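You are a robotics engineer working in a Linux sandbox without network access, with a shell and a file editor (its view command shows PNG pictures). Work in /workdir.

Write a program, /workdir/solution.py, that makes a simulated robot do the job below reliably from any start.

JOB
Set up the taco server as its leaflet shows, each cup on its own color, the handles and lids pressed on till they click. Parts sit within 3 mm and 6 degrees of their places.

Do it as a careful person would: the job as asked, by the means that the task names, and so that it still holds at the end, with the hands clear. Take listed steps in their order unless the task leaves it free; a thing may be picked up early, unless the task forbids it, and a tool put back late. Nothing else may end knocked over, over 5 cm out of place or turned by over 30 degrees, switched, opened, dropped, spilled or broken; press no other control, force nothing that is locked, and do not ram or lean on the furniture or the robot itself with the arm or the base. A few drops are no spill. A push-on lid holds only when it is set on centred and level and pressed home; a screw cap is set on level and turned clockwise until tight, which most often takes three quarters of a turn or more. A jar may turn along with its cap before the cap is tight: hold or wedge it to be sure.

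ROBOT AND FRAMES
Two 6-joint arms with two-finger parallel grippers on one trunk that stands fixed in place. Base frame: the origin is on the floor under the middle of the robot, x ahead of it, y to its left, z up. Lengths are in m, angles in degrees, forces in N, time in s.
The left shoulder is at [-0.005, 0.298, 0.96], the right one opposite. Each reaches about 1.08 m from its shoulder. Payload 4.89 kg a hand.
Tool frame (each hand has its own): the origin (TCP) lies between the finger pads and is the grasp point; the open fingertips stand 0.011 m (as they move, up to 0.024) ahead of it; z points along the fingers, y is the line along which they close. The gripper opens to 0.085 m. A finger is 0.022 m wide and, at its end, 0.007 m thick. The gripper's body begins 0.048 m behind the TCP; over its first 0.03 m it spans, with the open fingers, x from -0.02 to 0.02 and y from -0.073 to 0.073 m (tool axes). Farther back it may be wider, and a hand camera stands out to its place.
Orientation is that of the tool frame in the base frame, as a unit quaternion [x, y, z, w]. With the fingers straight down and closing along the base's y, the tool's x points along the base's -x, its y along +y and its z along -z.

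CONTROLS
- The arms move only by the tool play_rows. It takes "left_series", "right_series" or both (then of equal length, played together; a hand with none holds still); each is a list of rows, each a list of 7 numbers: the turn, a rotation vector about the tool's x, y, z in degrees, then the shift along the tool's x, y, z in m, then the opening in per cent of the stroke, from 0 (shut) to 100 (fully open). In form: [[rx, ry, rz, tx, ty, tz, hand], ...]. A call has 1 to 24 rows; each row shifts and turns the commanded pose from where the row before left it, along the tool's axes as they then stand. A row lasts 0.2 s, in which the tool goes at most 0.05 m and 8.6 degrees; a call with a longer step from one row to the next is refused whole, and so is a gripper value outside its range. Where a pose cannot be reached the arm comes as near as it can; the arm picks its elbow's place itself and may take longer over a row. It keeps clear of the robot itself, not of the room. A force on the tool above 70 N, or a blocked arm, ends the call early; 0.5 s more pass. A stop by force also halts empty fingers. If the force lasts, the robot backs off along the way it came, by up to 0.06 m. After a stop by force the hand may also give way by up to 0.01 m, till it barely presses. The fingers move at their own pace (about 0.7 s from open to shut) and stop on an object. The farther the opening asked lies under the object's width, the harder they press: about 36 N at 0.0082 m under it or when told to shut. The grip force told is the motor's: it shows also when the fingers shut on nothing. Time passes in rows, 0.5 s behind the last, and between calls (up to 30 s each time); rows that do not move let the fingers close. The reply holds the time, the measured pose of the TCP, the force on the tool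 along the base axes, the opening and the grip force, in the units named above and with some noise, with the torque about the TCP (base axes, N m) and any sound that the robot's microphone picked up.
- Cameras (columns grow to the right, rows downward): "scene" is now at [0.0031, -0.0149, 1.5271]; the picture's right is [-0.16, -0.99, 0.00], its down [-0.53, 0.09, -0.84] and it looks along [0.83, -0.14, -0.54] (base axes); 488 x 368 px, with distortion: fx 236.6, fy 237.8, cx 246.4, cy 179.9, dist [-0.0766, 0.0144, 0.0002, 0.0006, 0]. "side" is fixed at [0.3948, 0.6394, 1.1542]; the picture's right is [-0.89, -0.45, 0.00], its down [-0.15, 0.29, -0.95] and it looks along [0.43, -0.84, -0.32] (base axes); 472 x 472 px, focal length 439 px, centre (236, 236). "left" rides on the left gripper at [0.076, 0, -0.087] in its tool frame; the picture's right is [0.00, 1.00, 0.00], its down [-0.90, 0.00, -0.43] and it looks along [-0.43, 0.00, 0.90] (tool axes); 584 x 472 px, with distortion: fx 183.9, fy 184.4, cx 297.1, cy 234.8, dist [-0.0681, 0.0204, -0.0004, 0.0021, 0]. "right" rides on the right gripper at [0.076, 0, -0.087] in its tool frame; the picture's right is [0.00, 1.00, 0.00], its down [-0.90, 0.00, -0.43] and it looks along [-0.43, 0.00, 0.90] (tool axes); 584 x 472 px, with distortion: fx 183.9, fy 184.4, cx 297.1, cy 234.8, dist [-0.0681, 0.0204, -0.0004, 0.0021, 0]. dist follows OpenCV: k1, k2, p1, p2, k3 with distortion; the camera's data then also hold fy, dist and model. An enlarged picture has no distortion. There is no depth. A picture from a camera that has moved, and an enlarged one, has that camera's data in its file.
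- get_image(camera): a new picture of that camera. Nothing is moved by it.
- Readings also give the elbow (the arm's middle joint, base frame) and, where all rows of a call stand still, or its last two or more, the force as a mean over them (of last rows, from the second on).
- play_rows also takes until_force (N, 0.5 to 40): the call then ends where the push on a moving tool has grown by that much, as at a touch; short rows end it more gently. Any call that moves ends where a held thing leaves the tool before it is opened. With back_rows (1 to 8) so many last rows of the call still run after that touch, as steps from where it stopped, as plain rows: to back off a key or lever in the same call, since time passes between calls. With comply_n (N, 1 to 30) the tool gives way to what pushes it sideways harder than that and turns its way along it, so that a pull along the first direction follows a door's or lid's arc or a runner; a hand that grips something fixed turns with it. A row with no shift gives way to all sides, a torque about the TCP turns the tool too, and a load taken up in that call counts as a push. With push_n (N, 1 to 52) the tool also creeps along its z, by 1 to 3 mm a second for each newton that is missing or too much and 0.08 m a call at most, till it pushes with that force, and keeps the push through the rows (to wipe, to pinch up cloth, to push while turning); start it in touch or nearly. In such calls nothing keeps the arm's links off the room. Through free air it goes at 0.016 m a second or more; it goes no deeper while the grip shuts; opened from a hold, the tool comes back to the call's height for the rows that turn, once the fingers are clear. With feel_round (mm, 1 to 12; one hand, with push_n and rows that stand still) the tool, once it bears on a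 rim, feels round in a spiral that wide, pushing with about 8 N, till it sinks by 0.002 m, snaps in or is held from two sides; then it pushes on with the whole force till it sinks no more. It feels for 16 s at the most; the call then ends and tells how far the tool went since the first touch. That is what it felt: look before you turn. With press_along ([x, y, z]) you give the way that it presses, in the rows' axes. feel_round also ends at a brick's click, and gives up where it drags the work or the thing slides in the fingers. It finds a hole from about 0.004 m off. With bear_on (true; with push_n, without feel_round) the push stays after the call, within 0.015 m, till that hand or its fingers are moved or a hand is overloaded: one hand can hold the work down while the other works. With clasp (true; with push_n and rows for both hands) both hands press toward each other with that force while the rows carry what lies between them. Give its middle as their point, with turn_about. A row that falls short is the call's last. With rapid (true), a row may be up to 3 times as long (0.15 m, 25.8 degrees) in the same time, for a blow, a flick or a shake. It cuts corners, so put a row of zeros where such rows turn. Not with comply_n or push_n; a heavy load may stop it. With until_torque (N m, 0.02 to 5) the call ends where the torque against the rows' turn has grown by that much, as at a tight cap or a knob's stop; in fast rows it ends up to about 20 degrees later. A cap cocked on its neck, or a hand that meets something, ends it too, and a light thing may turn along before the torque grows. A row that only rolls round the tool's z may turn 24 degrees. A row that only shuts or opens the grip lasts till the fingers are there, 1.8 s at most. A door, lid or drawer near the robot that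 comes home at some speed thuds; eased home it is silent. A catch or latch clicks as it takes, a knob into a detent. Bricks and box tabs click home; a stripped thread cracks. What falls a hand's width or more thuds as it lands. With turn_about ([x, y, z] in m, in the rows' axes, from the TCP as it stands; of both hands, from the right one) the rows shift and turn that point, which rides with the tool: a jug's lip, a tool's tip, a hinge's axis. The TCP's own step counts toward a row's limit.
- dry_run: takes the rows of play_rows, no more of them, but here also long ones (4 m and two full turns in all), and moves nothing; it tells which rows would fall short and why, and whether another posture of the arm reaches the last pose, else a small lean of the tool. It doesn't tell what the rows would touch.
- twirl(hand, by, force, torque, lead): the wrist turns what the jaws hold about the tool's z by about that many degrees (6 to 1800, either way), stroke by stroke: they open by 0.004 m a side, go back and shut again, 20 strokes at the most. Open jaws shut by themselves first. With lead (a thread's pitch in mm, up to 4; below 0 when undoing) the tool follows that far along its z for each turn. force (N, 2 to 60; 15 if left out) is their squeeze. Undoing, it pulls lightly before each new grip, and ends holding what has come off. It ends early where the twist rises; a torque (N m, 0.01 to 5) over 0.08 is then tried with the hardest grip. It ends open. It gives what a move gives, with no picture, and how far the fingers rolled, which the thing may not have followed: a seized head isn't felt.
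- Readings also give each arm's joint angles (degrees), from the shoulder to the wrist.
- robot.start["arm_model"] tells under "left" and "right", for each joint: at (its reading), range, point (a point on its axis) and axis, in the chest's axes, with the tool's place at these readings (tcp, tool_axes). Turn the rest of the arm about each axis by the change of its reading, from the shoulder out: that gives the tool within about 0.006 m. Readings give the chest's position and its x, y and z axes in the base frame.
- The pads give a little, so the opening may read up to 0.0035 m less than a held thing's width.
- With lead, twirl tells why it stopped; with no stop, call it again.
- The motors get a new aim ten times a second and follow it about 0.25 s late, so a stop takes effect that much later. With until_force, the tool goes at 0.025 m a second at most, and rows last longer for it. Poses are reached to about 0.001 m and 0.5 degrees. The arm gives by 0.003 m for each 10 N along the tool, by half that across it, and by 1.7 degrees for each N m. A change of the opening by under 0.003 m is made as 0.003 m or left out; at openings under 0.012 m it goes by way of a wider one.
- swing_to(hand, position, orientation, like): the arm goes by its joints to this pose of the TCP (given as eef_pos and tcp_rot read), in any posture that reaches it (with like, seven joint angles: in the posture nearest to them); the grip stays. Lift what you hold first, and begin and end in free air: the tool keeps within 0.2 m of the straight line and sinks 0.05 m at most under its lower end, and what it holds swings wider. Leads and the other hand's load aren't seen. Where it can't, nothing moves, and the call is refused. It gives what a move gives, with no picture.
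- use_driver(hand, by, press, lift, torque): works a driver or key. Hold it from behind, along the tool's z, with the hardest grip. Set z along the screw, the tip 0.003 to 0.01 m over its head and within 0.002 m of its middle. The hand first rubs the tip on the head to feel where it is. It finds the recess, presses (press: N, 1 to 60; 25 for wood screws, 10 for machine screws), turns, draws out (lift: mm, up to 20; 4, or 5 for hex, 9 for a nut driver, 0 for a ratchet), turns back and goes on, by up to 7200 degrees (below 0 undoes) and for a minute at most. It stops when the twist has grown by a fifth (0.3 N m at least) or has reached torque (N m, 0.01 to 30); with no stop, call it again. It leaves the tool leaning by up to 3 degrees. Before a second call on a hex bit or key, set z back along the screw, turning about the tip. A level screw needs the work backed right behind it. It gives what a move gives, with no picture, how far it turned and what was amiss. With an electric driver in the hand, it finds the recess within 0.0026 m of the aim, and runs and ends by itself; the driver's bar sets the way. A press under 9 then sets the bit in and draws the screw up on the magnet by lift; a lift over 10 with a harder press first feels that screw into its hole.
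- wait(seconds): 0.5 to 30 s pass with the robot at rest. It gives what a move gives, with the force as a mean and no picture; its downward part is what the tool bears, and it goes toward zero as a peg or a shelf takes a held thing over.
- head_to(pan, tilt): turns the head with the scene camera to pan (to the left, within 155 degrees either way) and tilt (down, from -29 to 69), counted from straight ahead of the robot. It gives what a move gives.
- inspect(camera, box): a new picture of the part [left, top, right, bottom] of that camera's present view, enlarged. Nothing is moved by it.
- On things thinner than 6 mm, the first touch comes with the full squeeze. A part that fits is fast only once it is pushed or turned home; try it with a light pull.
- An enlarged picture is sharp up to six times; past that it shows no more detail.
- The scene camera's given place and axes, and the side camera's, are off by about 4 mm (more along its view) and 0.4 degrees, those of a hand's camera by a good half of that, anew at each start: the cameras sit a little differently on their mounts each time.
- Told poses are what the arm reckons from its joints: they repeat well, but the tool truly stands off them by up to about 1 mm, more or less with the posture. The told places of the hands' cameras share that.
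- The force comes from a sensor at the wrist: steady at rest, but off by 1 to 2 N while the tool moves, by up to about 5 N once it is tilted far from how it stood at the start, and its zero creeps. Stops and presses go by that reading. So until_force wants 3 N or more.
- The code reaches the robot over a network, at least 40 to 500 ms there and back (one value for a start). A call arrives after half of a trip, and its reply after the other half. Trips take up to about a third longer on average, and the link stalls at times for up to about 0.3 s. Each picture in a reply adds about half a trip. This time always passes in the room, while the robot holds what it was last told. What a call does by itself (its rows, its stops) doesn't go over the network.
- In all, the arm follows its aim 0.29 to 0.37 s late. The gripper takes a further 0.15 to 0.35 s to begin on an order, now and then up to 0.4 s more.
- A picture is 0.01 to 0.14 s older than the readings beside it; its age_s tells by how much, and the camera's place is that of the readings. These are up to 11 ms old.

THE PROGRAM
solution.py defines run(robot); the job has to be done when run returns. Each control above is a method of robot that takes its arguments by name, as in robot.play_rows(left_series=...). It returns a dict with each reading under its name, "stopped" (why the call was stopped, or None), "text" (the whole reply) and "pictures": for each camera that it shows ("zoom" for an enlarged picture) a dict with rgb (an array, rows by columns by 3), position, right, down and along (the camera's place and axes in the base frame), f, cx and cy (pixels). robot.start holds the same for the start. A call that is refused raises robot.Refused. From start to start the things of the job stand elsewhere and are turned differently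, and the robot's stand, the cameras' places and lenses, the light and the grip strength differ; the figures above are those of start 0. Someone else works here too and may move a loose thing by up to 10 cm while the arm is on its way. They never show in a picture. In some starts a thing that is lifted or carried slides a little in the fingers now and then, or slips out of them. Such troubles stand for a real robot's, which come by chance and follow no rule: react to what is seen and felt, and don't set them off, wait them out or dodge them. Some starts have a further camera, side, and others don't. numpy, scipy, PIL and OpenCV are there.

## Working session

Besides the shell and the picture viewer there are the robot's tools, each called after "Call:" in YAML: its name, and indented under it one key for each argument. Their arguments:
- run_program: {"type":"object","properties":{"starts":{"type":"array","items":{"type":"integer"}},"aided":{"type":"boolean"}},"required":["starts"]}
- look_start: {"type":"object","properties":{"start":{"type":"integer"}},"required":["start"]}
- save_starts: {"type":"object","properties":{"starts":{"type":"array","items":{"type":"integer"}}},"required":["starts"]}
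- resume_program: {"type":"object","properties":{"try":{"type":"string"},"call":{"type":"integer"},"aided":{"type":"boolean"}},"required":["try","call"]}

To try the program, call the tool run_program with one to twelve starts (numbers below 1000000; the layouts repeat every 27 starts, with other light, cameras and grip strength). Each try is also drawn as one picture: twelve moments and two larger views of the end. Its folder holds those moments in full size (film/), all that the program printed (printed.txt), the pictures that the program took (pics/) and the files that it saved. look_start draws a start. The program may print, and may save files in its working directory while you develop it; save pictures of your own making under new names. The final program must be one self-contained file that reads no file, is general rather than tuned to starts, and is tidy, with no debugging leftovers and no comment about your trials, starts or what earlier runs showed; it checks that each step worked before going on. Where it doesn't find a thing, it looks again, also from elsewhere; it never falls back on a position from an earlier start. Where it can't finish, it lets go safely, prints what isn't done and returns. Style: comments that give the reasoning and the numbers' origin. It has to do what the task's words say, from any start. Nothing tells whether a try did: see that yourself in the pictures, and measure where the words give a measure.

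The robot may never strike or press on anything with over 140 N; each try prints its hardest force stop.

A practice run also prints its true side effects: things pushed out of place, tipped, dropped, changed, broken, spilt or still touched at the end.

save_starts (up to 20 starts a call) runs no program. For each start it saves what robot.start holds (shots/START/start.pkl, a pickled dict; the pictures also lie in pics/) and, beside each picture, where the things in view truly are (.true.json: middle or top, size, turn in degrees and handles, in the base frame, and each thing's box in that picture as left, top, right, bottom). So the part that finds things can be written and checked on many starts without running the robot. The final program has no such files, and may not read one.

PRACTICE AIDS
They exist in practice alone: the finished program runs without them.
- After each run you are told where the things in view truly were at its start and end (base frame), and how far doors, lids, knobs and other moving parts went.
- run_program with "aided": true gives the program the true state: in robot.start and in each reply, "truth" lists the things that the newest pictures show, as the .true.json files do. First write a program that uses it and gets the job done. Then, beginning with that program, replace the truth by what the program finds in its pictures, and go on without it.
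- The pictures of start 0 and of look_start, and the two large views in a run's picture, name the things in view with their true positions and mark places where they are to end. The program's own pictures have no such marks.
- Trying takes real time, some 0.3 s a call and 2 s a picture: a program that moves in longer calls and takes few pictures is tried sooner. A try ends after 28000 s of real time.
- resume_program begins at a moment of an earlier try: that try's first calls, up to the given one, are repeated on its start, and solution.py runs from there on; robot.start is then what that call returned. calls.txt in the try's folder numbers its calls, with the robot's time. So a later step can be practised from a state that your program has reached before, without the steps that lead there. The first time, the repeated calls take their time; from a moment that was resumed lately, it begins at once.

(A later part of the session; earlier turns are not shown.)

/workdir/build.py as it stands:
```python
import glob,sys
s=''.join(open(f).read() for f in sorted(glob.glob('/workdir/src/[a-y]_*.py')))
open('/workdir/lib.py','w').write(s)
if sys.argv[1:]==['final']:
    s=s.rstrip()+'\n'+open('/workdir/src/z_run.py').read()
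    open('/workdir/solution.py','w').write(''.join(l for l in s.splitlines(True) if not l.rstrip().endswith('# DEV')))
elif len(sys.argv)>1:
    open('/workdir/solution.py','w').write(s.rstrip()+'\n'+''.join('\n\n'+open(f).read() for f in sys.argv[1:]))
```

```bash
cd /workdir && cat src/i_seats.py src/j_hand.py; cat dry.sh
```

```text
# --------------------------------------------------------------------------
# The places on the base
# --------------------------------------------------------------------------

class Seat:
    """A part's place in the base's frame. The part goes into it by depth, against outward."""

    def __init__(self, shape, place, depth, outward=Z, short=0, snap=0):
        self.shape, self.pose = shape, shift(np.multiply(place, MM))
        self.depth, self.outward = depth * MM, outward
        self.short = short * MM  # the hand lets go this far before the end
        self.snap = snap * MM    # the last stretch, which takes a press
        self.keeper = None       # the seat whose part holds this one in
        self.part = None
        self.clicked = self.done = False
        self.adopted = False     # was its part last found in it, rather than put there?
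        self.setbacks, self.failed_grips = 0, []

    @property
    def locked(self):
        return self.clicked or bool(self.keeper and self.keeper.part)

    def vacate(self):
        """Give up the part that is in this place."""
        part, self.part, self.done = self.part, None, False
        part.seated = False
        return part

    def holds(self, pose, base, raised=0.0):
        """Is a part with that pose at this place, or at most so far straight over it?"""
        shape, pose = self.shape, inv(base.pose @ self.pose) @ pose
        angle = min(norm(six_of(pose @ alike)[3:]) for alike in shape.alike)
        if shape.round_about is not None:
            angle = np.degrees(np.arccos(min(pose[shape.round_about, shape.round_about], 1)))
        off = carry(pose, shape.middle) - shape.middle
        print('   misfit', shape.name, (off / MM).round(1), '%.1f' % angle, file=LOG)  # DEV
        # A little inside the 3 mm and 6 degrees that are asked for.
        return norm(off - np.clip(off[2], 0, raised) * Z) < 2.5 * MM and angle < 5


def seats_in_order():
    """All places, step by step as on the leaflet."""
    dividers = [Seat(DIVIDER, (x, 0, 0), 10) for x in SLOTS_X[::-1]]
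    # The knob is heavy: let go of sooner, the rod would lever a divider out of its slot.
    rod = Seat(ROD, (SLOTS_X[-1] + 3, ROD_Y, ROD_Z), ROD_SHAFT, X, short=42)
    handles = [Seat(HANDLE, (x, 0, 0), HANDLE_PIN, snap=8) for x in (-HANDLE_X, HANDLE_X)]
    cups = [Seat(CUPS[colour], (WELL_X, y, -WELL_DEPTH), WELL_DEPTH) for colour, y in WELLS_Y.items()]
    lids = [Seat(LID, (WELL_X, y, CUP_HEIGHT - WELL_DEPTH - LID_SKIRT), LID_SKIRT, snap=4)
            for y in WELLS_Y.values()]
    spoons = [Seat(SPOON, (SPOON_X, y, -SPOON_DEPTH), SPOON_DEPTH) for y in WELLS_Y.values()]
    # The middle shell comes last, so that only one has to go in beside others. Shells are
    # let go of just over the base: the fingers would crack the rims of those beside them.
    bays = np.convolve(SLOTS_X, (0.5, 0.5), 'valid')[[0, 2, 1]]
    shells = [Seat(SHELL, (x, 0, 0), 30, short=3) for x in bays]
    for seat, keeper in (*zip(cups, lids), *itertools.product([*dividers, rod], [rod])):
        seat.keeper = keeper
    return [dividers, [rod], handles, cups, lids, spoons, shells]


# --------------------------------------------------------------------------
# Taking, placing and pressing one part
# --------------------------------------------------------------------------

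class Handling:
    """One arm at work on one part."""

    TOUCH, GENTLE = 6, 3.5  # newtons; the force sensor errs by up to 2 N

    def __init__(self, survey, arm, part):
        self.survey, self.room, self.arm, self.part = survey, survey.room, arm, part
        self.origin = part.pose  # where the part was taken

    def look(self, twins=(np.eye(4),)):
        """Measure the resting part from where the hand is now."""
        part = self.part
        view = self.arm.camera.view(part.surround(0.015))
        lean = 3 if part.shape in (HANDLE, SPOON, SHELL) else 0
        fits = [best_fit(part.shape, part.pose @ twin, [view], (3 * MM, 3 * MM, 0, lean, lean, 3),
                         (1 * MM, 1 * MM, 0.4 * MM, 0.3, 0.3, 0.5), self.room.screens(but=part))
                for twin in twins]
        fit = max(fits, key=lambda fit: fit.score)
        if fit.score > 0.3:
            part.pose = fit.pose
        elif not part.astray:  # else it has just been seen from all sides
            self.survey.miss(part)
            raise Lost(f'the {part.shape.name} is not where it was')

    def hover(self):
        self.room.travel(self.arm, self.room.lookout(self.arm, self.part.middle, 0.22))

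    def look_from_the_side(self):
        """Tell which end of a divider has the hole: from above it does not show."""
        arm, part = self.arm, self.part
        across = swing(part.pose, X)
        across *= np.sign(across @ (part.middle - arm.root))
        self.room.travel(arm, self.room.lookout(arm, part.middle, 0.2, unit(0.8 * across - Z)))
        self.look(part.shape.twins)

    def take(self, grip):
        arm, part, room = self.arm, self.part, self.room
        arm.opening = min(grip.width + 16 * MM, STROKE)
        room.travel(arm, part.pose @ grip.pose @ shift(-STAND_OFF * Z))
        self.look()
        tool, planner = part.pose @ grip.pose, Planner(room, part)
        opening, cost = planner.opening(tool, grip.width)
        if not np.isfinite(cost + planner.strain(arm, tool, LIFT * Z)):
            raise Setback(f'the {part.shape.name} needs another grip')
        arm.opening = opening
        arm.move(tool @ shift(-STAND_OFF * Z), settle=3)
        if arm.move(tool, until_force=10):
            arm.move(tool @ shift(-STAND_OFF * Z))
            raise Lost(f'the fingers met something on their way to the {part.shape.name}')
        arm.held, arm.hold, arm.held_width = part, inv(arm.pose) @ part.pose, grip.width
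        if part.shape.brittle:
            square_on = abs(grip.pose[0, 1]) > 0.98 and not part.astray
            arm.pinch_lightly(grip.width, (0.3 if square_on else 1.5) * MM)
        else:
            arm.jaws(max(grip.width - part.shape.squeeze, 0))
        # The pads give by up to 3.5 mm.
        if not arm.is_holding or abs(arm.width - grip.width) > 3.5 * MM:
            self.let_go()
            part.astray = True
            raise Setback(f'the jaws missed the {part.shape.name}')
        self.origin = part.pose
        if arm.nudge(LIFT * Z, 8 * MM) or not arm.is_holding:
            raise Setback(f'the {part.shape.name} did not come along')

    def sight(self, mouth, lead):
        """Measure the base round a point on it, and how the part sits in the hand."""
        arm, part, room = self.arm, self.part, self.room
        part.pose = arm.pose @ arm.hold
        views = self.survey.views_on_base(arm, np.vstack(
            [part.surround(0.01), mouth + lattice((-0.08, 0.08), (-0.08, 0.08), (0, 0.04))]))
        pads = arm.pose @ shift((tip_ahead(arm.width) - 6 * MM) * Z)
        # A part slides and turns in the plane of the pads; only a round bar can also roll in them.
        roll = 2 if part.shape is HANDLE else 0
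        fit = best_fit(part.shape, part.pose, views, (4 * MM, 0.7 * MM, 4 * MM, roll, 6, roll),
                       (0.6 * MM, 0.6 * MM, 0.6 * MM, 0.2, 0.5, 0.2), room.screens(but=part), pads, lead)
        if fit.score < 0.25 or not arm.is_holding:
            raise Setback(f'the {part.shape.name} is not seen in the hand')
        part.pose, arm.hold = fit.pose, inv(arm.pose) @ fit.pose

    def sink(self, tool, inward, near_enough):
        """Go along inward to a tool pose, feeling for the way if need be. Gives what is left to go."""
        arm, brittle = self.arm, self.part.shape.brittle
        gentle = brittle or inward[2] > -0.5  # a level push of 6 N slides the base
        arm.move(shift((not brittle) * 0.5 * MM * inward) @ tool, 3 * MM,
                 until_force=self.GENTLE if gentle else self.TOUCH)
        if place_of(tool - arm.pose) @ inward > near_enough and arm.is_holding and not gentle:
            arm.push(inward, 14, feel_round=3)
        return place_of(tool - arm.pose) @ inward

    def insert(self, seat, goal):
        """Bring the held part to its goal in the seat, by sight first and then by touch."""
        arm, base = self.arm, self.room.base
        goal, way = inv(base.pose) @ goal, seat.depth - seat.short

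        def tool(out):
            return base.pose @ shift(out * seat.outward) @ goal @ inv(arm.hold)

        self.room.travel(arm, tool(way + HOVER))
        # Each new try aims to another side, by about the play of the parts in their holes.
        asides = iter(np.r_[[0 * Z], circle(0 * Z, 1.1 * MM, 5, seat.outward)[1:]])
        for lead in (0.12, 0.03, 0.03, 0, 0, 0):  # at first the part most likely sits as it was taken
            self.sight(carry(base.pose, place_of(seat.pose) * (1, 1, 0)), lead)
            off = six_of(inv(arm.pose) @ tool(way + HOVER))
            if norm(off[:3]) < 5 * MM and norm(off[3:]) < 4:
                aside = shift(swing(base.pose, next(asides)))
                arm.move(aside @ tool(way + 5 * MM))
                left = self.sink(aside @ tool(0), -swing(base.pose, seat.outward),
                                 3 * MM if seat.snap else 1.5 * MM)
                print('   to go %.1f' % (left * 1e3), file=LOG)  # DEV
                if left < max(2.5 * MM, seat.snap):
                    return
            arm.move(tool(way + HOVER))
        raise Setback(f'the {self.part.shape.name} does not go into its place')

    def lay_down(self, goal):
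        """Set the held part on the table, or back into its holder."""
        tool = goal @ inv(self.arm.hold)
        self.room.travel(self.arm, shift(LIFT * Z) @ tool)
        self.sink(tool, -Z, 4 * MM)

    def let_go(self, gap=0.0):
        """Open no wider than there is room for, and back off. The part settles by the gap under it."""
        arm, part = self.arm, self.part
        part.pose = shift(-gap * Z) @ arm.pose @ arm.hold
        opening, _ = Planner(self.room, part).opening(arm.pose, arm.held_width)
        arm.jaws(max(opening or 12 * MM, arm.width + 3 * MM))
        arm.held = None
        arm.move(arm.pose @ shift(-STAND_OFF * Z), 0.01)

    def empty(self):
        """Free the hand after a setback. Put back or fallen, the part has to be looked at anew."""
        arm = self.arm
        arm.follow([], 4)  # jaws that lost their part take a moment to shut
        if arm.is_holding:
            try:
                self.lay_down(self.origin)
            except Setback:
                arm.nudge((self.room.height - arm.pose[2, 3]) * Z, 5 * MM, until_force=self.GENTLE)
        else:  # the hand runs on for up to three rows after a loss
            back = place_of(self.origin - arm.pose @ arm.hold) * (1, 1, 0)
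            self.part.trail = unit(back) * min(norm(back), 3 * ROW_SHIFT)
        self.let_go()
        self.part.astray = True

    def push_aside(self, grip, goal):
        """Push the part toward a goal with the shut fingertips, as far as it goes easily."""
        arm, part = self.arm, self.part
        tool = part.pose @ grip.pose
        arm.opening, part.astray = 0.0, True
        self.room.travel(arm, tool @ shift(-STAND_OFF * Z))
        arm.move(tool, 5 * MM, until_force=self.GENTLE)
        arm.nudge(place_of(goal - part.pose), 4 * MM, until_force=self.GENTLE)
        part.pose = shift(place_of(arm.pose - tool) * (1, 1, 0)) @ part.pose
        arm.move(arm.pose @ shift(-STAND_OFF * Z))

    def poise(self, tip, yaws):
        """Bring the shut fingertips to a point, pointing down and turned by one of the yaws."""
        arm, room = self.arm, self.room
        turns = turn(Z, heading(swing(room.base.pose, X)) + np.array(yaws))
        tools = shift(tip + tip_ahead(0) * Z) @ turns @ DOWN
        _, roll, strain = arm.posture(tools)
        arm.opening = 0.0
        room.travel(arm, tools[np.argmin(np.where(room.allows(arm, tools), strain + abs(roll), np.inf))])

    def press(self, forces):
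        """Press on the part's top with shut fingers, ever harder. Tells whether it clicked."""
        arm, part, rig = self.arm, self.part, self.room.rig
        rig.clicked = False
        self.poise(carry(part.pose, part.shape.bounds[1] * Z) + 8 * MM * Z, (0, 90, 180, 270))
        arm.nudge(-20 * MM * Z, 3 * MM, until_force=self.TOUCH)
        for force in forces:
            if not rig.clicked:
                arm.push(-Z, force, 1.6)
        arm.nudge(0.07 * Z)  # up to 25 mm of this only take the strain off the arm
        return rig.clicked

    def shove(self, seat):
        """Push the tie rod home by its knob."""
        arm, base = self.arm, self.room.base
        behind = np.array([ROD_KNOB * MM + PAD_HALF_WIDTH, 0, -7 * MM])
        outward = swing(base.pose, seat.outward)
        end = carry(base.pose @ seat.pose, behind)
        way = place_of(self.part.pose - base.pose @ seat.pose) @ outward + 8 * MM
        self.poise(end + way * outward, (0, 180))
        arm.nudge(-(way + 3 * MM) * outward, 3 * MM, until_force=self.GENTLE)
        self.part.pose = shift(max((place_of(arm.pose) - end) @ outward, 0) * outward) @ base.pose @ seat.pose
        arm.nudge(5 * MM * outward)
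        arm.nudge(STAND_OFF * Z)
(timeout 500 python3 -u dry.py 010_start0 013_start{1,2,7} 014_start3 >o1.txt 2>&1 & timeout 500 python3 -u dry.py 013_start{9,11,13,17} 014_start6 >o2.txt 2>&1; wait); cat o1.txt o2.txt
```

```bash
cd /workdir && python3 build.py && bash dry.sh 2>&1 | tail -30; python3 build.py final; tail -15 solution.py; grep -n "LOG" solution.py
```

```text
010_start0 313 117 1835 24s
013_start1 295 115 1642 16s
013_start2 304 116 1713 25s
013_start7 308 116 1774 27s
014_start3 295 115 1630 17s
013_start9 325 122 1825 26s
013_start11 363 117 1836 43s
013_start13 307 115 1928 17s
013_start17 307 116 1755 24s
014_start6 296 115 1636 16s
    def withdraw(self):
        self.free_hand()
        for arm in self.rig.arms:
            self.survey.park(arm)


def run(robot):
    job = Job(robot)
    for work in (job.assemble, job.withdraw):
        try:
            work()
        except (Setback, robot.Refused) as setback:
            print(f'Stopped: {setback}.')
    missing = [seat.shape.name for step in job.steps for seat in step if not seat.done]
    print('Not done: ' + ', '.join(missing) if missing else 'The taco server is set up.')
```

Call:
run_program:
  starts: [162,164,166,168,170,172]

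```text
start 162: the program ran to its end; ended at 1169 s after 536 calls; force stops 0; side effects: none; picture: runs/042_start162/film.png
truly, at the start (base frame, m): taco server base middle [0.776, -0.265, 0.75], turned -91.0 degrees; rack divider middle [0.699, 0.065, 0.77], turned -98.0 degrees; rack divider middle [0.694, 0.03, 0.77], turned -98.0 degrees; rack divider middle [0.689, -0.006, 0.77], turned -98.0 degrees; rack divider middle [0.684, -0.042, 0.77], turned -98.0 degrees; taco shell middle [0.69, 0.136, 0.767], turned 100.0 degrees; taco shell middle [0.882, 0.007, 0.775], turned -86.0 degrees; taco shell middle [0.886, -0.047, 0.775], turned -86.0 degrees; tie rod middle [0.908, -0.29, 0.766], turned -180.0 degrees; guacamole cup middle [0.725, -0.484, 0.759], turned 88.0 degrees; dip spoon middle [0.948, -0.35, 0.79], turned -90.0 degrees; salsa cup middle [0.805, -0.681, 0.759], turned 119.0 degrees; dip spoon middle [0.948, -0.385, 0.79], turned -90.0 degrees; sour cream cup middle [0.82, -0.586, 0.759], turned 76.0 degrees; dip spoon middle [0.948, -0.42, 0.79], turned -90.0 degrees; carrying handle middle [0.943, 0.158, 0.747], turned 166.0 degrees
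truly, at the end (base frame, m): taco server base middle [0.774, -0.265, 0.75], turned -91.0 degrees; rack divider middle [0.773, -0.285, 0.776], turned -91.0 degrees; rack divider middle [0.774, -0.241, 0.776], turned -91.0 degrees; rack divider middle [0.775, -0.198, 0.776], turned -91.0 degrees; rack divider middle [0.776, -0.153, 0.776], turned -91.0 degrees; taco shell middle [0.774, -0.219, 0.787], turned 89.0 degrees; taco shell middle [0.776, -0.175, 0.787], turned -91.0 degrees; taco shell middle [0.774, -0.264, 0.787], turned -91.0 degrees; tie rod middle [0.843, -0.225, 0.785], turned 179.0 degrees; guacamole cup middle [0.837, -0.343, 0.77], turned 131.0 degrees; dip spoon middle [0.708, -0.384, 0.791], turned -91.0 degrees; salsa cup middle [0.773, -0.341, 0.77], turned 173.0 degrees; dip spoon middle [0.771, -0.386, 0.791], turned -91.0 degrees; sour cream cup middle [0.709, -0.34, 0.77], turned 100.0 degrees; dip spoon middle [0.835, -0.387, 0.791], turned -91.0 degrees; carrying handle middle [0.771, -0.413, 0.774], turned -91.0 degrees
Trying again: the handle is not in its place.
The taco server is set up.

start 164: the program ran to its end; ended at 924 s after 517 calls; force stops 0; side effects: none; picture: runs/042_start164/film.png
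truly, at the start (base frame, m): taco server base middle [0.754, -0.328, 0.75], turned -89.0 degrees; rack divider middle [0.696, -0.011, 0.77], turned -86.0 degrees; rack divider middle [0.698, -0.047, 0.77], turned -86.0 degrees; rack divider middle [0.701, -0.083, 0.77], turned -86.0 degrees; rack divider middle [0.703, -0.119, 0.77], turned -86.0 degrees; taco shell middle [0.918, 0.013, 0.775], turned -124.0 degrees; taco shell middle [0.888, -0.032, 0.775], turned -124.0 degrees; taco shell middle [0.858, -0.077, 0.775], turned -124.0 degrees; tie rod middle [0.892, -0.338, 0.766], turned -179.0 degrees; guacamole cup middle [0.644, -0.705, 0.759], turned -72.0 degrees; dip spoon middle [0.933, -0.397, 0.79], turned -89.0 degrees; salsa cup middle [0.923, -0.534, 0.759], turned 98.0 degrees; dip spoon middle [0.933, -0.432, 0.79], turned -89.0 degrees; sour cream cup middle [0.757, -0.652, 0.759], turned 0.0 degrees; dip spoon middle [0.933, -0.467, 0.79], turned -89.0 degrees; carrying handle middle [0.978, -0.263, 0.747], turned -176.0 degrees
truly, at the end (base frame, m): taco server base middle [0.754, -0.328, 0.75], turned -89.0 degrees; rack divider middle [0.754, -0.348, 0.776], turned -89.0 degrees; rack divider middle [0.753, -0.304, 0.776], turned -89.0 degrees; rack divider middle [0.753, -0.26, 0.776], turned -89.0 degrees; rack divider middle [0.752, -0.216, 0.776], turned -89.0 degrees; taco shell middle [0.752, -0.238, 0.787], turned -89.0 degrees; taco shell middle [0.752, -0.326, 0.787], turned -89.0 degrees; taco shell middle [0.753, -0.282, 0.787], turned -89.0 degrees; tie rod middle [0.822, -0.285, 0.785], turned -179.0 degrees; guacamole cup middle [0.82, -0.403, 0.77], turned -9.0 degrees; dip spoon middle [0.692, -0.449, 0.791], turned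 -89.0 degrees; salsa cup middle [0.756, -0.404, 0.77], turned 133.0 degrees; dip spoon middle [0.756, -0.448, 0.791], turned -90.0 degrees; sour cream cup middle [0.691, -0.405, 0.77], turned 35.0 degrees; dip spoon middle [0.82, -0.446, 0.791], turned -89.0 degrees; carrying handle middle [0.756, -0.476, 0.774], turned -89.0 degrees
Trying again: the handle did not come along.
Trying again: stopped in row 4 (right hand): the held thing left the tool; the commanded pose is now the measured one.
The taco server is set up.

start 166: the program ran to its end; ended at 777 s after 433 calls; force stops 0; side effects: none; picture: runs/042_start166/film.png
truly, at the start (base frame, m): taco server base middle [0.733, -0.266, 0.75], turned -87.0 degrees; rack divider middle [0.706, 0.072, 0.77], turned -75.0 degrees; rack divider middle [0.715, 0.037, 0.77], turned -75.0 degrees; rack divider middle [0.725, 0.002, 0.77], turned -75.0 degrees; rack divider middle [0.734, -0.033, 0.77], turned -75.0 degrees; taco shell middle [0.911, 0.072, 0.775], turned -92.0 degrees; taco shell middle [0.909, 0.018, 0.775], turned -92.0 degrees; taco shell middle [0.906, -0.036, 0.775], turned -92.0 degrees; tie rod middle [0.891, -0.296, 0.766], turned 179.0 degrees; guacamole cup middle [0.725, -0.568, 0.759], turned 124.0 degrees; dip spoon middle [0.93, -0.357, 0.79], turned -91.0 degrees; salsa cup middle [0.93, -0.527, 0.759], turned -121.0 degrees; dip spoon middle [0.929, -0.392, 0.79], turned -91.0 degrees; sour cream cup middle [0.821, -0.486, 0.759], turned 11.0 degrees; dip spoon middle [0.929, -0.427, 0.79], turned -91.0 degrees; carrying handle middle [0.933, -0.182, 0.771], turned -1.0 degrees
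truly, at the end (base frame, m): taco server base middle [0.726, -0.268, 0.75], turned -87.0 degrees; rack divider middle [0.727, -0.288, 0.776], turned -87.0 degrees; rack divider middle [0.725, -0.244, 0.776], turned -87.0 degrees; rack divider middle [0.723, -0.2, 0.776], turned -87.0 degrees; rack divider middle [0.721, -0.156, 0.776], turned -87.0 degrees; taco shell middle [0.722, -0.178, 0.787], turned -87.0 degrees; taco shell middle [0.726, -0.265, 0.787], turned -87.0 degrees; taco shell middle [0.724, -0.222, 0.787], turned -87.0 degrees; tie rod middle [0.793, -0.223, 0.785], turned -177.0 degrees; guacamole cup middle [0.795, -0.341, 0.77], turned 113.0 degrees; dip spoon middle [0.669, -0.392, 0.791], turned -87.0 degrees; salsa cup middle [0.73, -0.344, 0.77], turned -118.0 degrees; dip spoon middle [0.732, -0.388, 0.791], turned -87.0 degrees; sour cream cup middle [0.666, -0.347, 0.77], turned 14.0 degrees; dip spoon middle [0.796, -0.385, 0.791], turned -87.0 degrees; carrying handle middle [0.719, -0.121, 0.774], turned -87.0 degrees
The taco server is set up.

start 168: the program ran to its end; ended at 882 s after 447 calls; force stops 0; side effects: none; picture: runs/042_start168/film.png
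truly, at the start (base frame, m): taco server base middle [0.741, -0.327, 0.75], turned -94.0 degrees; rack divider middle [0.667, -0.001, 0.77], turned -83.0 degrees; rack divider middle [0.671, -0.036, 0.77], turned -83.0 degrees; rack divider middle [0.675, -0.072, 0.77], turned -83.0 degrees; rack divider middle [0.68, -0.108, 0.77], turned -83.0 degrees; taco shell middle [0.839, 0.002, 0.775], turned -60.0 degrees; taco shell middle [0.931, 0.082, 0.767], turned -89.0 degrees; taco shell middle [0.893, -0.091, 0.775], turned -60.0 degrees; tie rod middle [0.888, -0.332, 0.766], turned -179.0 degrees; guacamole cup middle [0.645, -0.589, 0.759], turned -171.0 degrees; dip spoon middle [0.929, -0.392, 0.79], turned -89.0 degrees; salsa cup middle [0.986, -0.553, 0.759], turned -151.0 degrees; dip spoon middle [0.929, -0.427, 0.79], turned -89.0 degrees; sour cream cup middle [0.747, -0.558, 0.759], turned 82.0 degrees; dip spoon middle [0.93, -0.462, 0.79], turned -89.0 degrees; carrying handle middle [0.926, -0.217, 0.771], turned 1.0 degrees
truly, at the end (base frame, m): taco server base middle [0.741, -0.326, 0.75], turned -94.0 degrees; rack divider middle [0.74, -0.346, 0.776], turned -94.0 degrees; rack divider middle [0.742, -0.302, 0.776], turned -94.0 degrees; rack divider middle [0.745, -0.258, 0.776], turned -94.0 degrees; rack divider middle [0.748, -0.214, 0.776], turned -94.0 degrees; taco shell middle [0.744, -0.279, 0.787], turned -93.0 degrees; taco shell middle [0.746, -0.236, 0.787], turned -94.0 degrees; taco shell middle [0.741, -0.324, 0.787], turned -94.0 degrees; tie rod middle [0.813, -0.288, 0.785], turned -4.0 degrees; guacamole cup middle [0.8, -0.406, 0.77], turned -119.0 degrees; dip spoon middle [0.67, -0.442, 0.791], turned -94.0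 degrees; salsa cup middle [0.737, -0.402, 0.77], turned -139.0 degrees; dip spoon middle [0.733, -0.446, 0.791], turned -94.0 degrees; sour cream cup middle [0.673, -0.398, 0.77], turned 93.0 degrees; dip spoon middle [0.797, -0.45, 0.791], turned -94.0 degrees; carrying handle middle [0.751, -0.178, 0.774], turned -94.0 degrees
The taco server is set up.

start 170: the program ran to its end; ended at 892 s after 445 calls; force stops 0; side effects: none; picture: runs/042_start170/film.png
truly, at the start (base frame, m): taco server base middle [0.728, -0.337, 0.75], turned -95.0 degrees; rack divider middle [0.685, 0.024, 0.77], turned -91.0 degrees; rack divider middle [0.684, -0.012, 0.77], turned -91.0 degrees; rack divider middle [0.683, -0.048, 0.77], turned -91.0 degrees; rack divider middle [0.683, -0.084, 0.77], turned -91.0 degrees; taco shell middle [0.908, 0.079, 0.767], turned -81.0 degrees; taco shell middle [0.879, -0.047, 0.775], turned -85.0 degrees; taco shell middle [0.884, -0.101, 0.775], turned -85.0 degrees; tie rod middle [0.911, -0.354, 0.766], turned 172.0 degrees; guacamole cup middle [0.824, -0.58, 0.759], turned 142.0 degrees; dip spoon middle [0.942, -0.419, 0.79], turned -99.0 degrees; salsa cup middle [0.982, -0.597, 0.759], turned 178.0 degrees; dip spoon middle [0.937, -0.454, 0.79], turned -99.0 degrees; sour cream cup middle [0.668, -0.674, 0.759], turned -163.0 degrees; dip spoon middle [0.932, -0.489, 0.79], turned -99.0 degrees; carrying handle middle [0.926, -0.159, 0.765], turned -91.0 degrees
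truly, at the end (base frame, m): taco server base middle [0.722, -0.337, 0.75], turned -95.0 degrees; rack divider middle [0.72, -0.357, 0.776], turned -95.0 degrees; rack divider middle [0.724, -0.314, 0.776], turned -95.0 degrees; rack divider middle [0.728, -0.269, 0.776], turned -95.0 degrees; rack divider middle [0.732, -0.226, 0.776], turned -95.0 degrees; taco shell middle [0.729, -0.248, 0.787], turned -95.0 degrees; taco shell middle [0.721, -0.334, 0.787], turned -95.0 degrees; taco shell middle [0.726, -0.291, 0.787], turned -95.0 degrees; tie rod middle [0.794, -0.301, 0.785], turned -5.0 degrees; guacamole cup middle [0.779, -0.419, 0.77], turned -174.0 degrees; dip spoon middle [0.647, -0.451, 0.791], turned -95.0 degrees; salsa cup middle [0.715, -0.413, 0.77], turned 178.0 degrees; dip spoon middle [0.711, -0.457, 0.791], turned -95.0 degrees; sour cream cup middle [0.651, -0.408, 0.77], turned -140.0 degrees; dip spoon middle [0.775, -0.462, 0.791], turned -95.0 degrees; carrying handle middle [0.735, -0.19, 0.774], turned -95.0 degrees
The taco server is set up.

start 172: the program ran to its end; ended at 975 s after 537 calls; force stops 0; side effects: none; picture: runs/042_start172/film.png
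truly, at the start (base frame, m): taco server base middle [0.741, -0.339, 0.75], turned -94.0 degrees; rack divider middle [0.7, 0.038, 0.77], turned -84.0 degrees; rack divider middle [0.703, 0.002, 0.77], turned -84.0 degrees; rack divider middle [0.707, -0.034, 0.77], turned -84.0 degrees; rack divider middle [0.711, -0.07, 0.77], turned -84.0 degrees; taco shell middle [0.896, -0.003, 0.775], turned -76.0 degrees; taco shell middle [0.91, -0.055, 0.775], turned -76.0 degrees; taco shell middle [0.923, -0.107, 0.775], turned -76.0 degrees; tie rod middle [0.912, -0.332, 0.766], turned 175.0 degrees; guacamole cup middle [0.635, -0.581, 0.759], turned 63.0 degrees; dip spoon middle [0.947, -0.396, 0.79], turned -95.0 degrees; salsa cup middle [0.744, -0.57, 0.759], turned -35.0 degrees; dip spoon middle [0.944, -0.43, 0.79], turned -95.0 degrees; sour cream cup middle [0.715, -0.746, 0.759], turned -90.0 degrees; dip spoon middle [0.941, -0.465, 0.79], turned -95.0 degrees; carrying handle middle [0.961, -0.221, 0.771], turned -5.0 degrees
truly, at the end (base frame, m): taco server base middle [0.739, -0.34, 0.75], turned -95.0 degrees; rack divider middle [0.738, -0.36, 0.776], turned -95.0 degrees; rack divider middle [0.742, -0.316, 0.776], turned -95.0 degrees; rack divider middle [0.745, -0.272, 0.776], turned -95.0 degrees; rack divider middle [0.749, -0.229, 0.776], turned -95.0 degrees; taco shell middle [0.747, -0.251, 0.787], turned -95.0 degrees; taco shell middle [0.739, -0.338, 0.787], turned -94.0 degrees; taco shell middle [0.743, -0.294, 0.787], turned -95.0 degrees; tie rod middle [0.811, -0.304, 0.785], turned 175.0 degrees; guacamole cup middle [0.798, -0.421, 0.77], turned 48.0 degrees; dip spoon middle [0.665, -0.454, 0.791], turned -95.0 degrees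; salsa cup middle [0.733, -0.416, 0.77], turned -28.0 degrees; dip spoon middle [0.729, -0.46, 0.791], turned -95.0 degrees; sour cream cup middle [0.669, -0.41, 0.77], turned -56.0 degrees; dip spoon middle [0.793, -0.465, 0.791], turned -95.0 degrees; carrying handle middle [0.752, -0.193, 0.774], turned -95.0 degrees
Trying again: the handle did not come along.
Trying again: the handle does not sit right.
Trying again: the spoon did not come along.
The taco server is set up.
```

View /workdir/runs/042_start172/film.png

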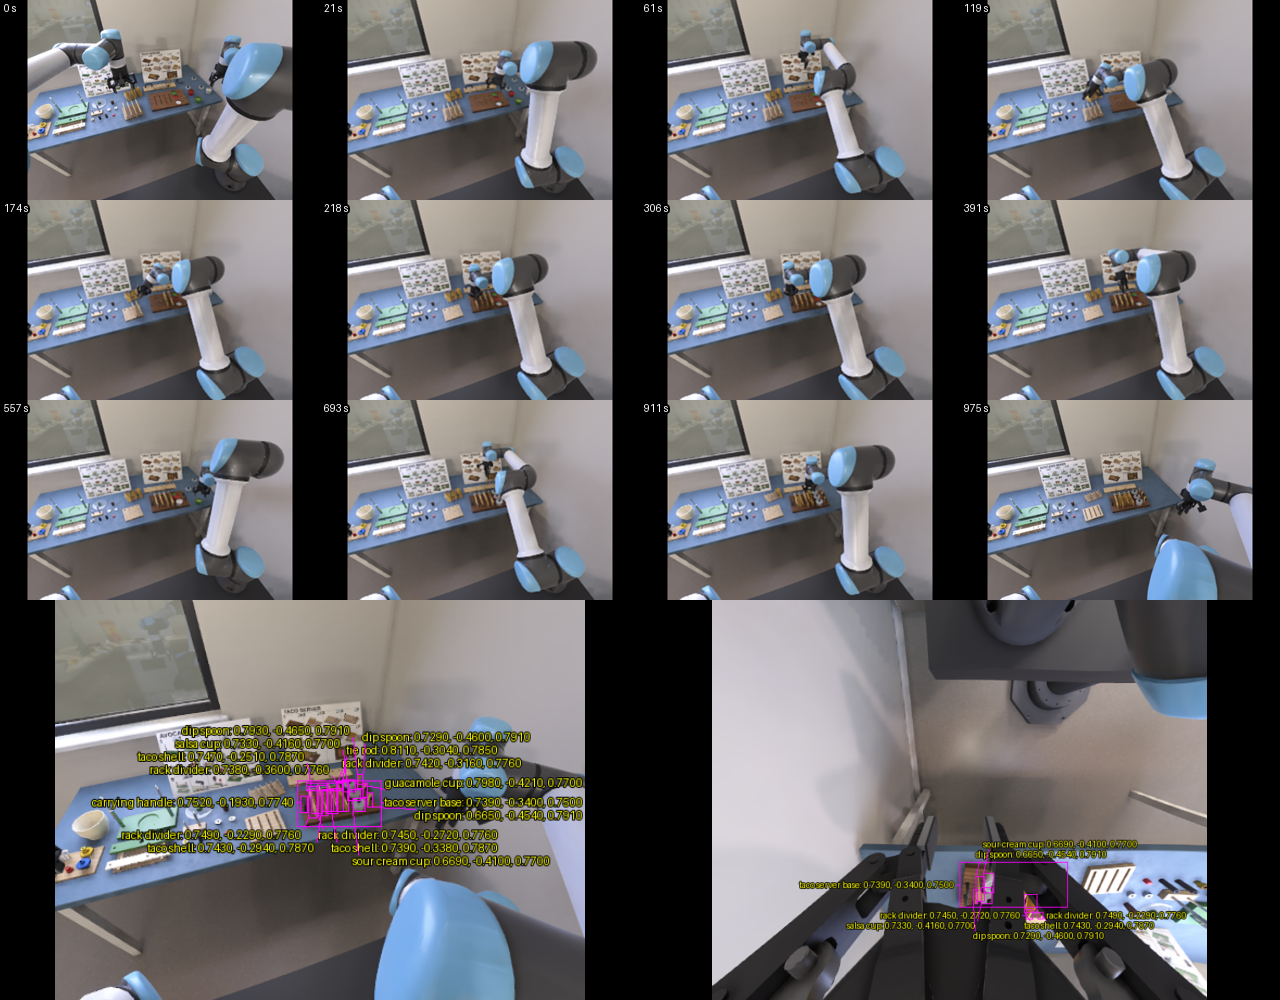

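```bash
cd /workdir && cp solution.py final_042.py && ls runs/042_start172 runs/042_start172/film && cat t79.py && cat src/f_room.py
```

```text
runs/042_start172:
calls.txt
film
film.png
pics
printed.txt
solution.py

runs/042_start172/film:
00_0s.png
01_21s.png
02_61s.png
03_119s.png
04_174s.png
05_218s.png
06_306s.png
07_391s.png
08_557s.png
09_693s.png
10_911s.png
11_975s.png
from rec import *
job=state('041_start95','job473.pkl'); room=job.room; r0=state('041_start95','job1.pkl').room; room.clutter=r0.clutter; room.stand=r0.stand
dump(job,'runs/041_start95/job473.pkl')
part=room.loose(DIVIDER)[0]; seat=job.steps[0][3]; arm=job.rig.arms[0]
pl=Planner(room,part,seat); G=list(makeshift_grips(part)); ok=[g for g in G if pl.opening(part.pose@g.pose,g.width)[0]]
print(len(G),len(ok),[(round(g.cost),round(g.width*1e3)) for g in ok][:10],np.array(pl.ways_out())[:4]*1e3)
tr=pl.pushed(); print(tr and (part.pose@tr.grip.pose,place_of(tr.goal-part.pose)))
img=np.zeros((*room.top.shape,3),np.uint8); img[room.bare]=(60,30,0); c=room.clutter; h=np.zeros(room.top.shape); np.maximum.at(h,room.cell_of(c),c[:,2]-room.height+.004)
img[...,1]=np.maximum(img[...,1],np.clip(h*7000,0,255))
for p in room.parts: img[(*room.cell_of(p.cloud()),2)]=255 if p is part else 150
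i,j=room.cell_of(part.middle); cv2.imwrite('/tmp/o.png',cv2.resize(img[i-50:i+70,j-50:j+80][::-1,::-1],None,fx=4,fy=4,interpolation=0))
# --------------------------------------------------------------------------
# The table, what stands on it, and ways through it
# --------------------------------------------------------------------------

CELL = 4 * MM


def skin(shape):
    """Points on a part's surface, each with a radius, for keeping clear of it."""
    radii = np.abs(shape.wire[:, 12])
    points = [np.c_[shape.wire[:, :3], radii][radii < 6 * MM]]
    step = max(6 * MM, shape.radius / 25)
    for low, high in shape.solids:
        grid = filling(low, high, step)
        grid = grid[(grid[:, 2] == high[2]) | (grid[:, 0] == low[0])]  # its top and its front
        if shape.round_about == 2:
            grid = grid[norm(grid[:, :2]) <= high[0]]
        points.append(np.c_[grid, np.zeros(len(grid))])
    return np.vstack(points)


def gap_to(cloud, pose, boxes, enough):
    """The least distance from boxes at a pose to the cloud, or enough if it is more."""
    local = carry(inv(pose), cloud[:, :3])
    reach = enough + cloud[:, 3:]
    near = ((local > boxes[:, 0].min(0) - reach) & (local < boxes[:, 1].max(0) + reach)).all(1)
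    if not near.any():
        return enough
    beyond = np.maximum(boxes[:, 0] - local[near, None], local[near, None] - boxes[:, 1])
    distance = norm(np.maximum(beyond, 0)) + np.minimum(beyond.max(-1), 0)
    return min(enough, (distance.min(1) - cloud[near, 3]).min())


class Part:
    """One part of the kit and where it was last seen."""

    def __init__(self, shape, pose):
        self.shape, self.pose = shape, pose
        self.skin = skin(shape)
        self.seated = False
        self.astray = False  # has it fallen, so that it may lie or lean in any way?
        self.trail = 0 * Z   # from its pose, the stretch along which it may have left the hand
        self.berths = []     # where it was taken and was to go: it may have dropped in there

    @property
    def middle(self):
        return carry(self.pose, self.shape.middle)

    def cloud(self):
        give = self.shape.give * self.seated  # sideways only: from above it is given a wider berth
        return np.c_[carry(self.pose, self.skin[:, :3]) + 2 * give * Z, self.skin[:, 3] - give]

    def surround(self, margin):
        """The corners of a box round the part, for aiming a camera."""
        return carry(self.pose, corners_of([self.shape.bounds + [[-margin], [margin]]]))


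class Room:
    """The table top as a grid of cells, the parts on it, and the walls along its far edges."""

    GRID_X, GRID_Y = np.arange(0.3, 1.5, CELL), np.arange(-1.2, 0.9, CELL)
    HOLDER_HEIGHT = 30 * MM  # the shells' rack is no higher
    POST_HEIGHT = 0.22       # a strange thing may carry posts that are too thin to be mapped
    LINK_DISC = cv2.getStructuringElement(cv2.MORPH_ELLIPSE, (29, 29))  # a link's width, in cells

    def __init__(self, rig):
        self.rig = rig
        self.height = USUAL_HEIGHT
        self.base, self.parts = None, []
        self.walls = []  # (a point on it, its normal into the room)
        self.front = np.eye(4)  # the pose of the table's front edge
        self.clutter = np.zeros((0, 4))
        self.roof = np.zeros((len(self.GRID_X), len(self.GRID_Y)))  # the arms' links stay over it
        self.top = self.bare = self.low = self.stand = self.strange = self.roof > 0

    @property
    def cells(self):
        return lattice(self.GRID_X, self.GRID_Y, [self.height]).reshape(*self.top.shape, 3)

    def cell_of(self, points):
        """The indices of the cells under some points."""
        steps = np.rint((points[..., :2] - (self.GRID_X[0], self.GRID_Y[0])) / CELL).astype(int)
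        return tuple(np.moveaxis(np.clip(steps, 0, np.array(self.top.shape) - 1), -1, 0))

    def find_edges(self, view):
        """Outline the table. Its back and its right end are taken for walls."""
        shown, index = view.spot(carry(inv(view.pose), self.cells))
        table = ndimage.binary_opening(shown & view.colours['table'][index], iterations=4)
        labels, _ = ndimage.label(table)
        sizes = np.bincount(labels[table])
        table &= sizes[labels] > 0.1 * sizes.max()
        corners = cv2.boxPoints(cv2.minAreaRect(self.cells[table][:, :2].astype(np.float32)))
        corners = np.c_[corners, np.zeros(4)]
        sides = [((a + b) / 2, unit(corners.mean(0) - (a + b) / 2))
                 for a, b in zip(corners, np.roll(corners, 1, 0))]
        self.top = np.all([(self.cells - point) @ normal > 0 for point, normal in sides], 0)
        *self.walls, (point, normal) = [max(sides, key=lambda side: side[1] @ way) for way in (Y, -X, X)]
        self.put_front(point, normal)

    def put_front(self, point, normal):
        self.front = shift((*point[:2], self.height)) @ turn(Z, heading(normal))
        self.top = self.top & ((self.cells - place_of(self.front)) @ normal > 0)

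    def find_clutter(self, views):
        """Map all that is no known part. Space is empty where a view shows the table through it."""
        def sightings(points):
            empty, filled = np.zeros((2, *points.shape[:-1]), bool)
            for view in views:
                shown, index = view.spot(carry(inv(view.pose), points))
                table = ndimage.binary_opening(view.colours['table'])[index]
                empty, filled = empty | (shown & table), filled | shown
            return empty, filled & ~empty

        self.bare, covered = sightings(self.cells)
        holders = [part for part in self.parts if part.shape in (BASE, DIVIDER, SHELL)]
        # What has no holder of its own leaves bare table behind.
        self.bare |= self.distance_from([self.base, *set(self.parts) - set(holders)]) < 0.012
        self.bare &= self.top
        covered &= ndimage.binary_erosion(self.top, iterations=3)
        # A cup's strong colour tints the table round it.
        self.low = self.low | (self.distance_from(holders) < 0.1)
        covered &= self.low | (self.distance_from(self.loose(*CUPS.values())) > 0.035)
        covered = ndimage.binary_opening(covered & (self.distance_from(self.parts) > 6 * MM))
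        levels = np.arange(CELL / 2, 0.16, 2 * CELL)
        columns = self.cells[:, :, None] + levels[:, None] * Z
        solid = np.zeros(columns.shape[:-1], bool)
        solid[covered] = np.cumprod(~sightings(columns[covered])[0], 1)
        # No view shows the table through the space over a wide holder.
        solid[self.low] &= levels < self.HOLDER_HEIGHT
        if not self.stand.any():
            self.stand = self.distance_from(self.loose(DIVIDER)) < 0.026
        solid[self.stand & ~self.bare] = levels < STAND_HEIGHT * MM
        points = columns[solid & ~ndimage.binary_erosion(solid, border_value=1)]
        self.clutter = np.c_[points, np.full(len(points), CELL)]
        strange = self.top & ~self.bare & ~self.low & (self.distance_from(self.parts) > 0.06)
        self.strange = ndimage.binary_opening(strange, iterations=4)

    def map_roof(self):
        """Note for each cell how high things stand within a link's radius of it."""
        roof, cloud = self.height * self.top + self.POST_HEIGHT * self.strange, self.obstacles()
        np.maximum.at(roof, self.cell_of(cloud), cloud[:, 2])
        self.roof = cv2.dilate(roof, self.LINK_DISC)

    def loose(self, *shapes):
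        return [part for part in self.parts if part.shape in shapes and not part.seated]

    def distance_from(self, parts):
        """Each cell's distance from the nearest of the parts, seen from above."""
        free = np.ones_like(self.top)
        for part in parts:
            free[self.cell_of(part.cloud())] = False
        return ndimage.distance_transform_edt(free) * (CELL if parts else np.inf)

    def put_base(self, pose):
        """Note where the base is; what sits on it goes along."""
        change = pose @ inv(self.base.pose)
        for part in self.parts:
            if part is self.base or part.seated:
                part.pose = change @ part.pose

    @property
    def landmark(self):
        """The wire model by which the base is measured."""
        dividers = sum(part.seated and part.shape is DIVIDER for part in self.parts)
        return RACK if dividers == len(SLOTS_X) else BASE

    def is_on_base(self, points):
        """Does a point, or any of several, lie over the base?"""
        return (np.abs(carry(inv(self.base.pose), points)) < BASE.bounds[1])[..., :2].all(-1).any()

    def obstacles(self, but=None):
        """Points, each with a radius, on all that stands on the table and along its front edge."""
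        apart = [but, *[arm.held for arm in self.rig.arms]]
        edge = carry(self.front, lattice([0], span(0.8, CELL), [-CELL]))
        return np.vstack([self.clutter, np.c_[edge, np.zeros(len(edge))],
                          *[part.cloud() for part in self.parts if part not in apart]])

    def screens(self, but=None):
        """The boxes that may hide a part. What sits in the base also hides its hole's rim."""
        rim = np.array([[-1], [1]]) * 2 * MM * (but is self.base)
        return [(part.pose, part.shape.solids + rim * (-0.2 if part.shape is DIVIDER else 1))
                for part in self.parts if part is not but]

    def allows(self, arm, poses, mind_other=False, leeway=0.0):
        """Which tool poses does the arm reach with its links clear of the room (and the other arm)?"""
        allowed = np.isfinite(arm.posture(poses)[2])
        centres, radii = arm.spheres(poses)
        hand = carry(poses, corners_of(hand_boxes(STROKE)[:6]))
        allowed = allowed & (centres[..., 2] - radii > self.roof[self.cell_of(centres)] + 0.02 - leeway).all(-1)
        for point, normal in self.walls:
            allowed = allowed & ((centres - point) @ normal > radii + 0.02 - leeway).all(-1)
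            allowed = allowed & ((hand - point) @ normal > 0.004 - 0.5 * leeway).all(-1)
        if mind_other:
            other = self.rig.other(arm)
            theirs = np.vstack([other.spheres(other.pose)[0], place_of(other.pose)])
            ours = np.concatenate([centres, hand], -2)
            allowed = allowed & (norm(ours[..., None, :] - theirs) > 0.13).all((-1, -2))
        return allowed

    def clearance(self, pose, opening, cloud, enough, load=None):
        """The gap round the hand (and its load: a shape and its pose in the hand), up to enough."""
        bodies = [(pose, hand_boxes(opening))]
        if load:
            bodies.append((pose @ load[1], np.array(load[0].solids)))
        corners = np.vstack([carry(at, corners_of(boxes)) for at, boxes in bodies])
        local = carry(inv(self.base.pose), corners)
        over_base = local[(np.abs(local[:, :2]) < BASE.bounds[1, :2]).all(1), 2]
        local = carry(inv(self.front), corners)
        over_table = local[local[:, 0] > -2 * MM, 2]
        heights = np.r_[over_base, over_table] + 1.5 * MM  # the fingertips may graze these tops
        return min([*(gap_to(cloud, *body, enough) for body in bodies), *heights])

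    def raised(self, arm, pose, height):
        """The pose lifted to that height, and drawn toward the shoulder if it has to be."""
        pose = shift(Z * max(0.0, height - pose[2, 3])) @ pose
        inward = unit((arm.root - place_of(pose)) * (1, 1, 0))
        poses = shift(np.arange(0, 0.1, 0.005)[:, None] * inward) @ pose
        return poses[np.argmax(self.allows(arm, poses))]

    def passable(self, arm, path):
        """Can the arm follow these poses without its wrist running into a stop?"""
        return (self.allows(arm, path, mind_other=True, leeway=5 * MM).all()
                and np.abs(np.diff(arm.posture(path)[1])).max(initial=0) < 90)

    def eased(self, arm, pose):
        """The pose drawn in to the table's front and no steeper than 45 degrees: there it can turn round."""
        along = swing(pose, Z)
        righted = turn(unit(np.cross(along, -Z)), max(angle_between(along, -Z) - 45, 0)) @ pose
        poses = moved_to(turn(Z, span(90, 10)) @ righted, (0.68, 0.6 * arm.root[1], pose[2, 3]))
        poses = poses[np.argsort(np.abs(arm.posture(poses)[1] - 0.8 * arm.posture(pose)[1]))]
        return next((each for each in poses if self.passable(arm, between(pose, each))), poses[0])

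    def route(self, arm, goal):
        """The lowest way to the goal that passes everything by 15 mm: up, across and down."""
        self.map_roof()
        start, room, cloud = arm.aim, 0.015, self.obstacles()
        load = arm.held and (arm.held.shape, arm.hold)
        opening = max(arm.width, arm.opening)
        needed = [min(self.clearance(end, opening, cloud, room, load) - 2 * MM, 0.01)
                  for end in (start, goal)]
        for height in max(start[2, 3], goal[2, 3]) + np.arange(0, 0.25, 0.01):
            up, over = self.raised(arm, start, height), self.raised(arm, goal, height)
            for stops, long_way in itertools.product(
                    ([up, over], [self.eased(arm, up), self.eased(arm, over)]), (False, True)):
                legs = [(start, up, needed[0]), (up, stops[0], room), (*stops, room),
                        (stops[1], over, room), (over, goal, needed[1])]
                legs = [(between(a, b, long_way=long_way and i == 2), gap)
                        for i, (a, b, gap) in enumerate(legs) if i == 0 or not np.allclose(a, b, atol=1e-5)]
                path = np.concatenate([poses for poses, _ in legs])
                # The first leg may be leaving a tight spot.
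                if (self.passable(arm, path[len(legs[0][0]) - 1:])
                        and all(self.clearance(pose, opening, cloud, gap, load) >= gap
                                for poses, gap in legs[::-1] for pose in poses)
                        and arm.manages(path)):
                    # A standing row ends each leg, or the arm would cut the corner.
                    return [pose for poses, _ in legs for pose in (*poses, poses[-1])]
        raise Blocked(f'the {arm.side} arm finds no clear way')

    def travel(self, arm, goal):
        stopped = arm.follow(self.route(arm, goal))
        if stopped or norm(place_of(goal) - place_of(arm.pose)) > 0.01:
            raise Setback(stopped or f'the {arm.side} arm did not get there')

    def lookout(self, arm, point, distance, toward=-Z, spins=(0, 45, -45, 90, -90)):
        """A tool pose from which the hand's camera sees a point, as nearly along toward as can be."""
        out = unit((point - arm.root) * (1, 1, 0))
        spin, lean, sway, off_axis = lattice(spins, range(0, 50, 10), (0, 15, -15, 30, -30),
                                             (-15, -5, 5, 15)).T
        poses = (turn(np.cross(out, Z), lean) @ turn(out, sway) @ turn_onto(-Z, toward)
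                 @ turn(Z, spin) @ DOWN)
        # The fingers come into the picture 30 degrees off the tool's axis.
        sight = np.einsum('nij,nj->ni', poses[:, :3, :3], swing(turn(-Y, off_axis), Z))
        poses = moved_to(poses, point - distance * sight - swing(poses, place_of(arm.camera.mount)))
        cost = (angle_between(sight, toward) + 0.1 * np.abs(spin - spins[0])
                + 0.2 * (lean + np.abs(sway)) + 0.5 * np.abs(off_axis - 5))
        cost += 100 * self.strange[self.cell_of(carry(poses, corners_of(hand_boxes(STROKE))))].any(-1)
        cost[~self.allows(arm, poses)] = np.inf
        cloud = self.obstacles()
        for i in np.argsort(cost):
            if np.isfinite(cost[i]) and self.clearance(poses[i], STROKE, cloud, 0.02) >= 0.02:
                return poses[i]
        raise Blocked(f'the {arm.side} camera finds no place to look from')
```

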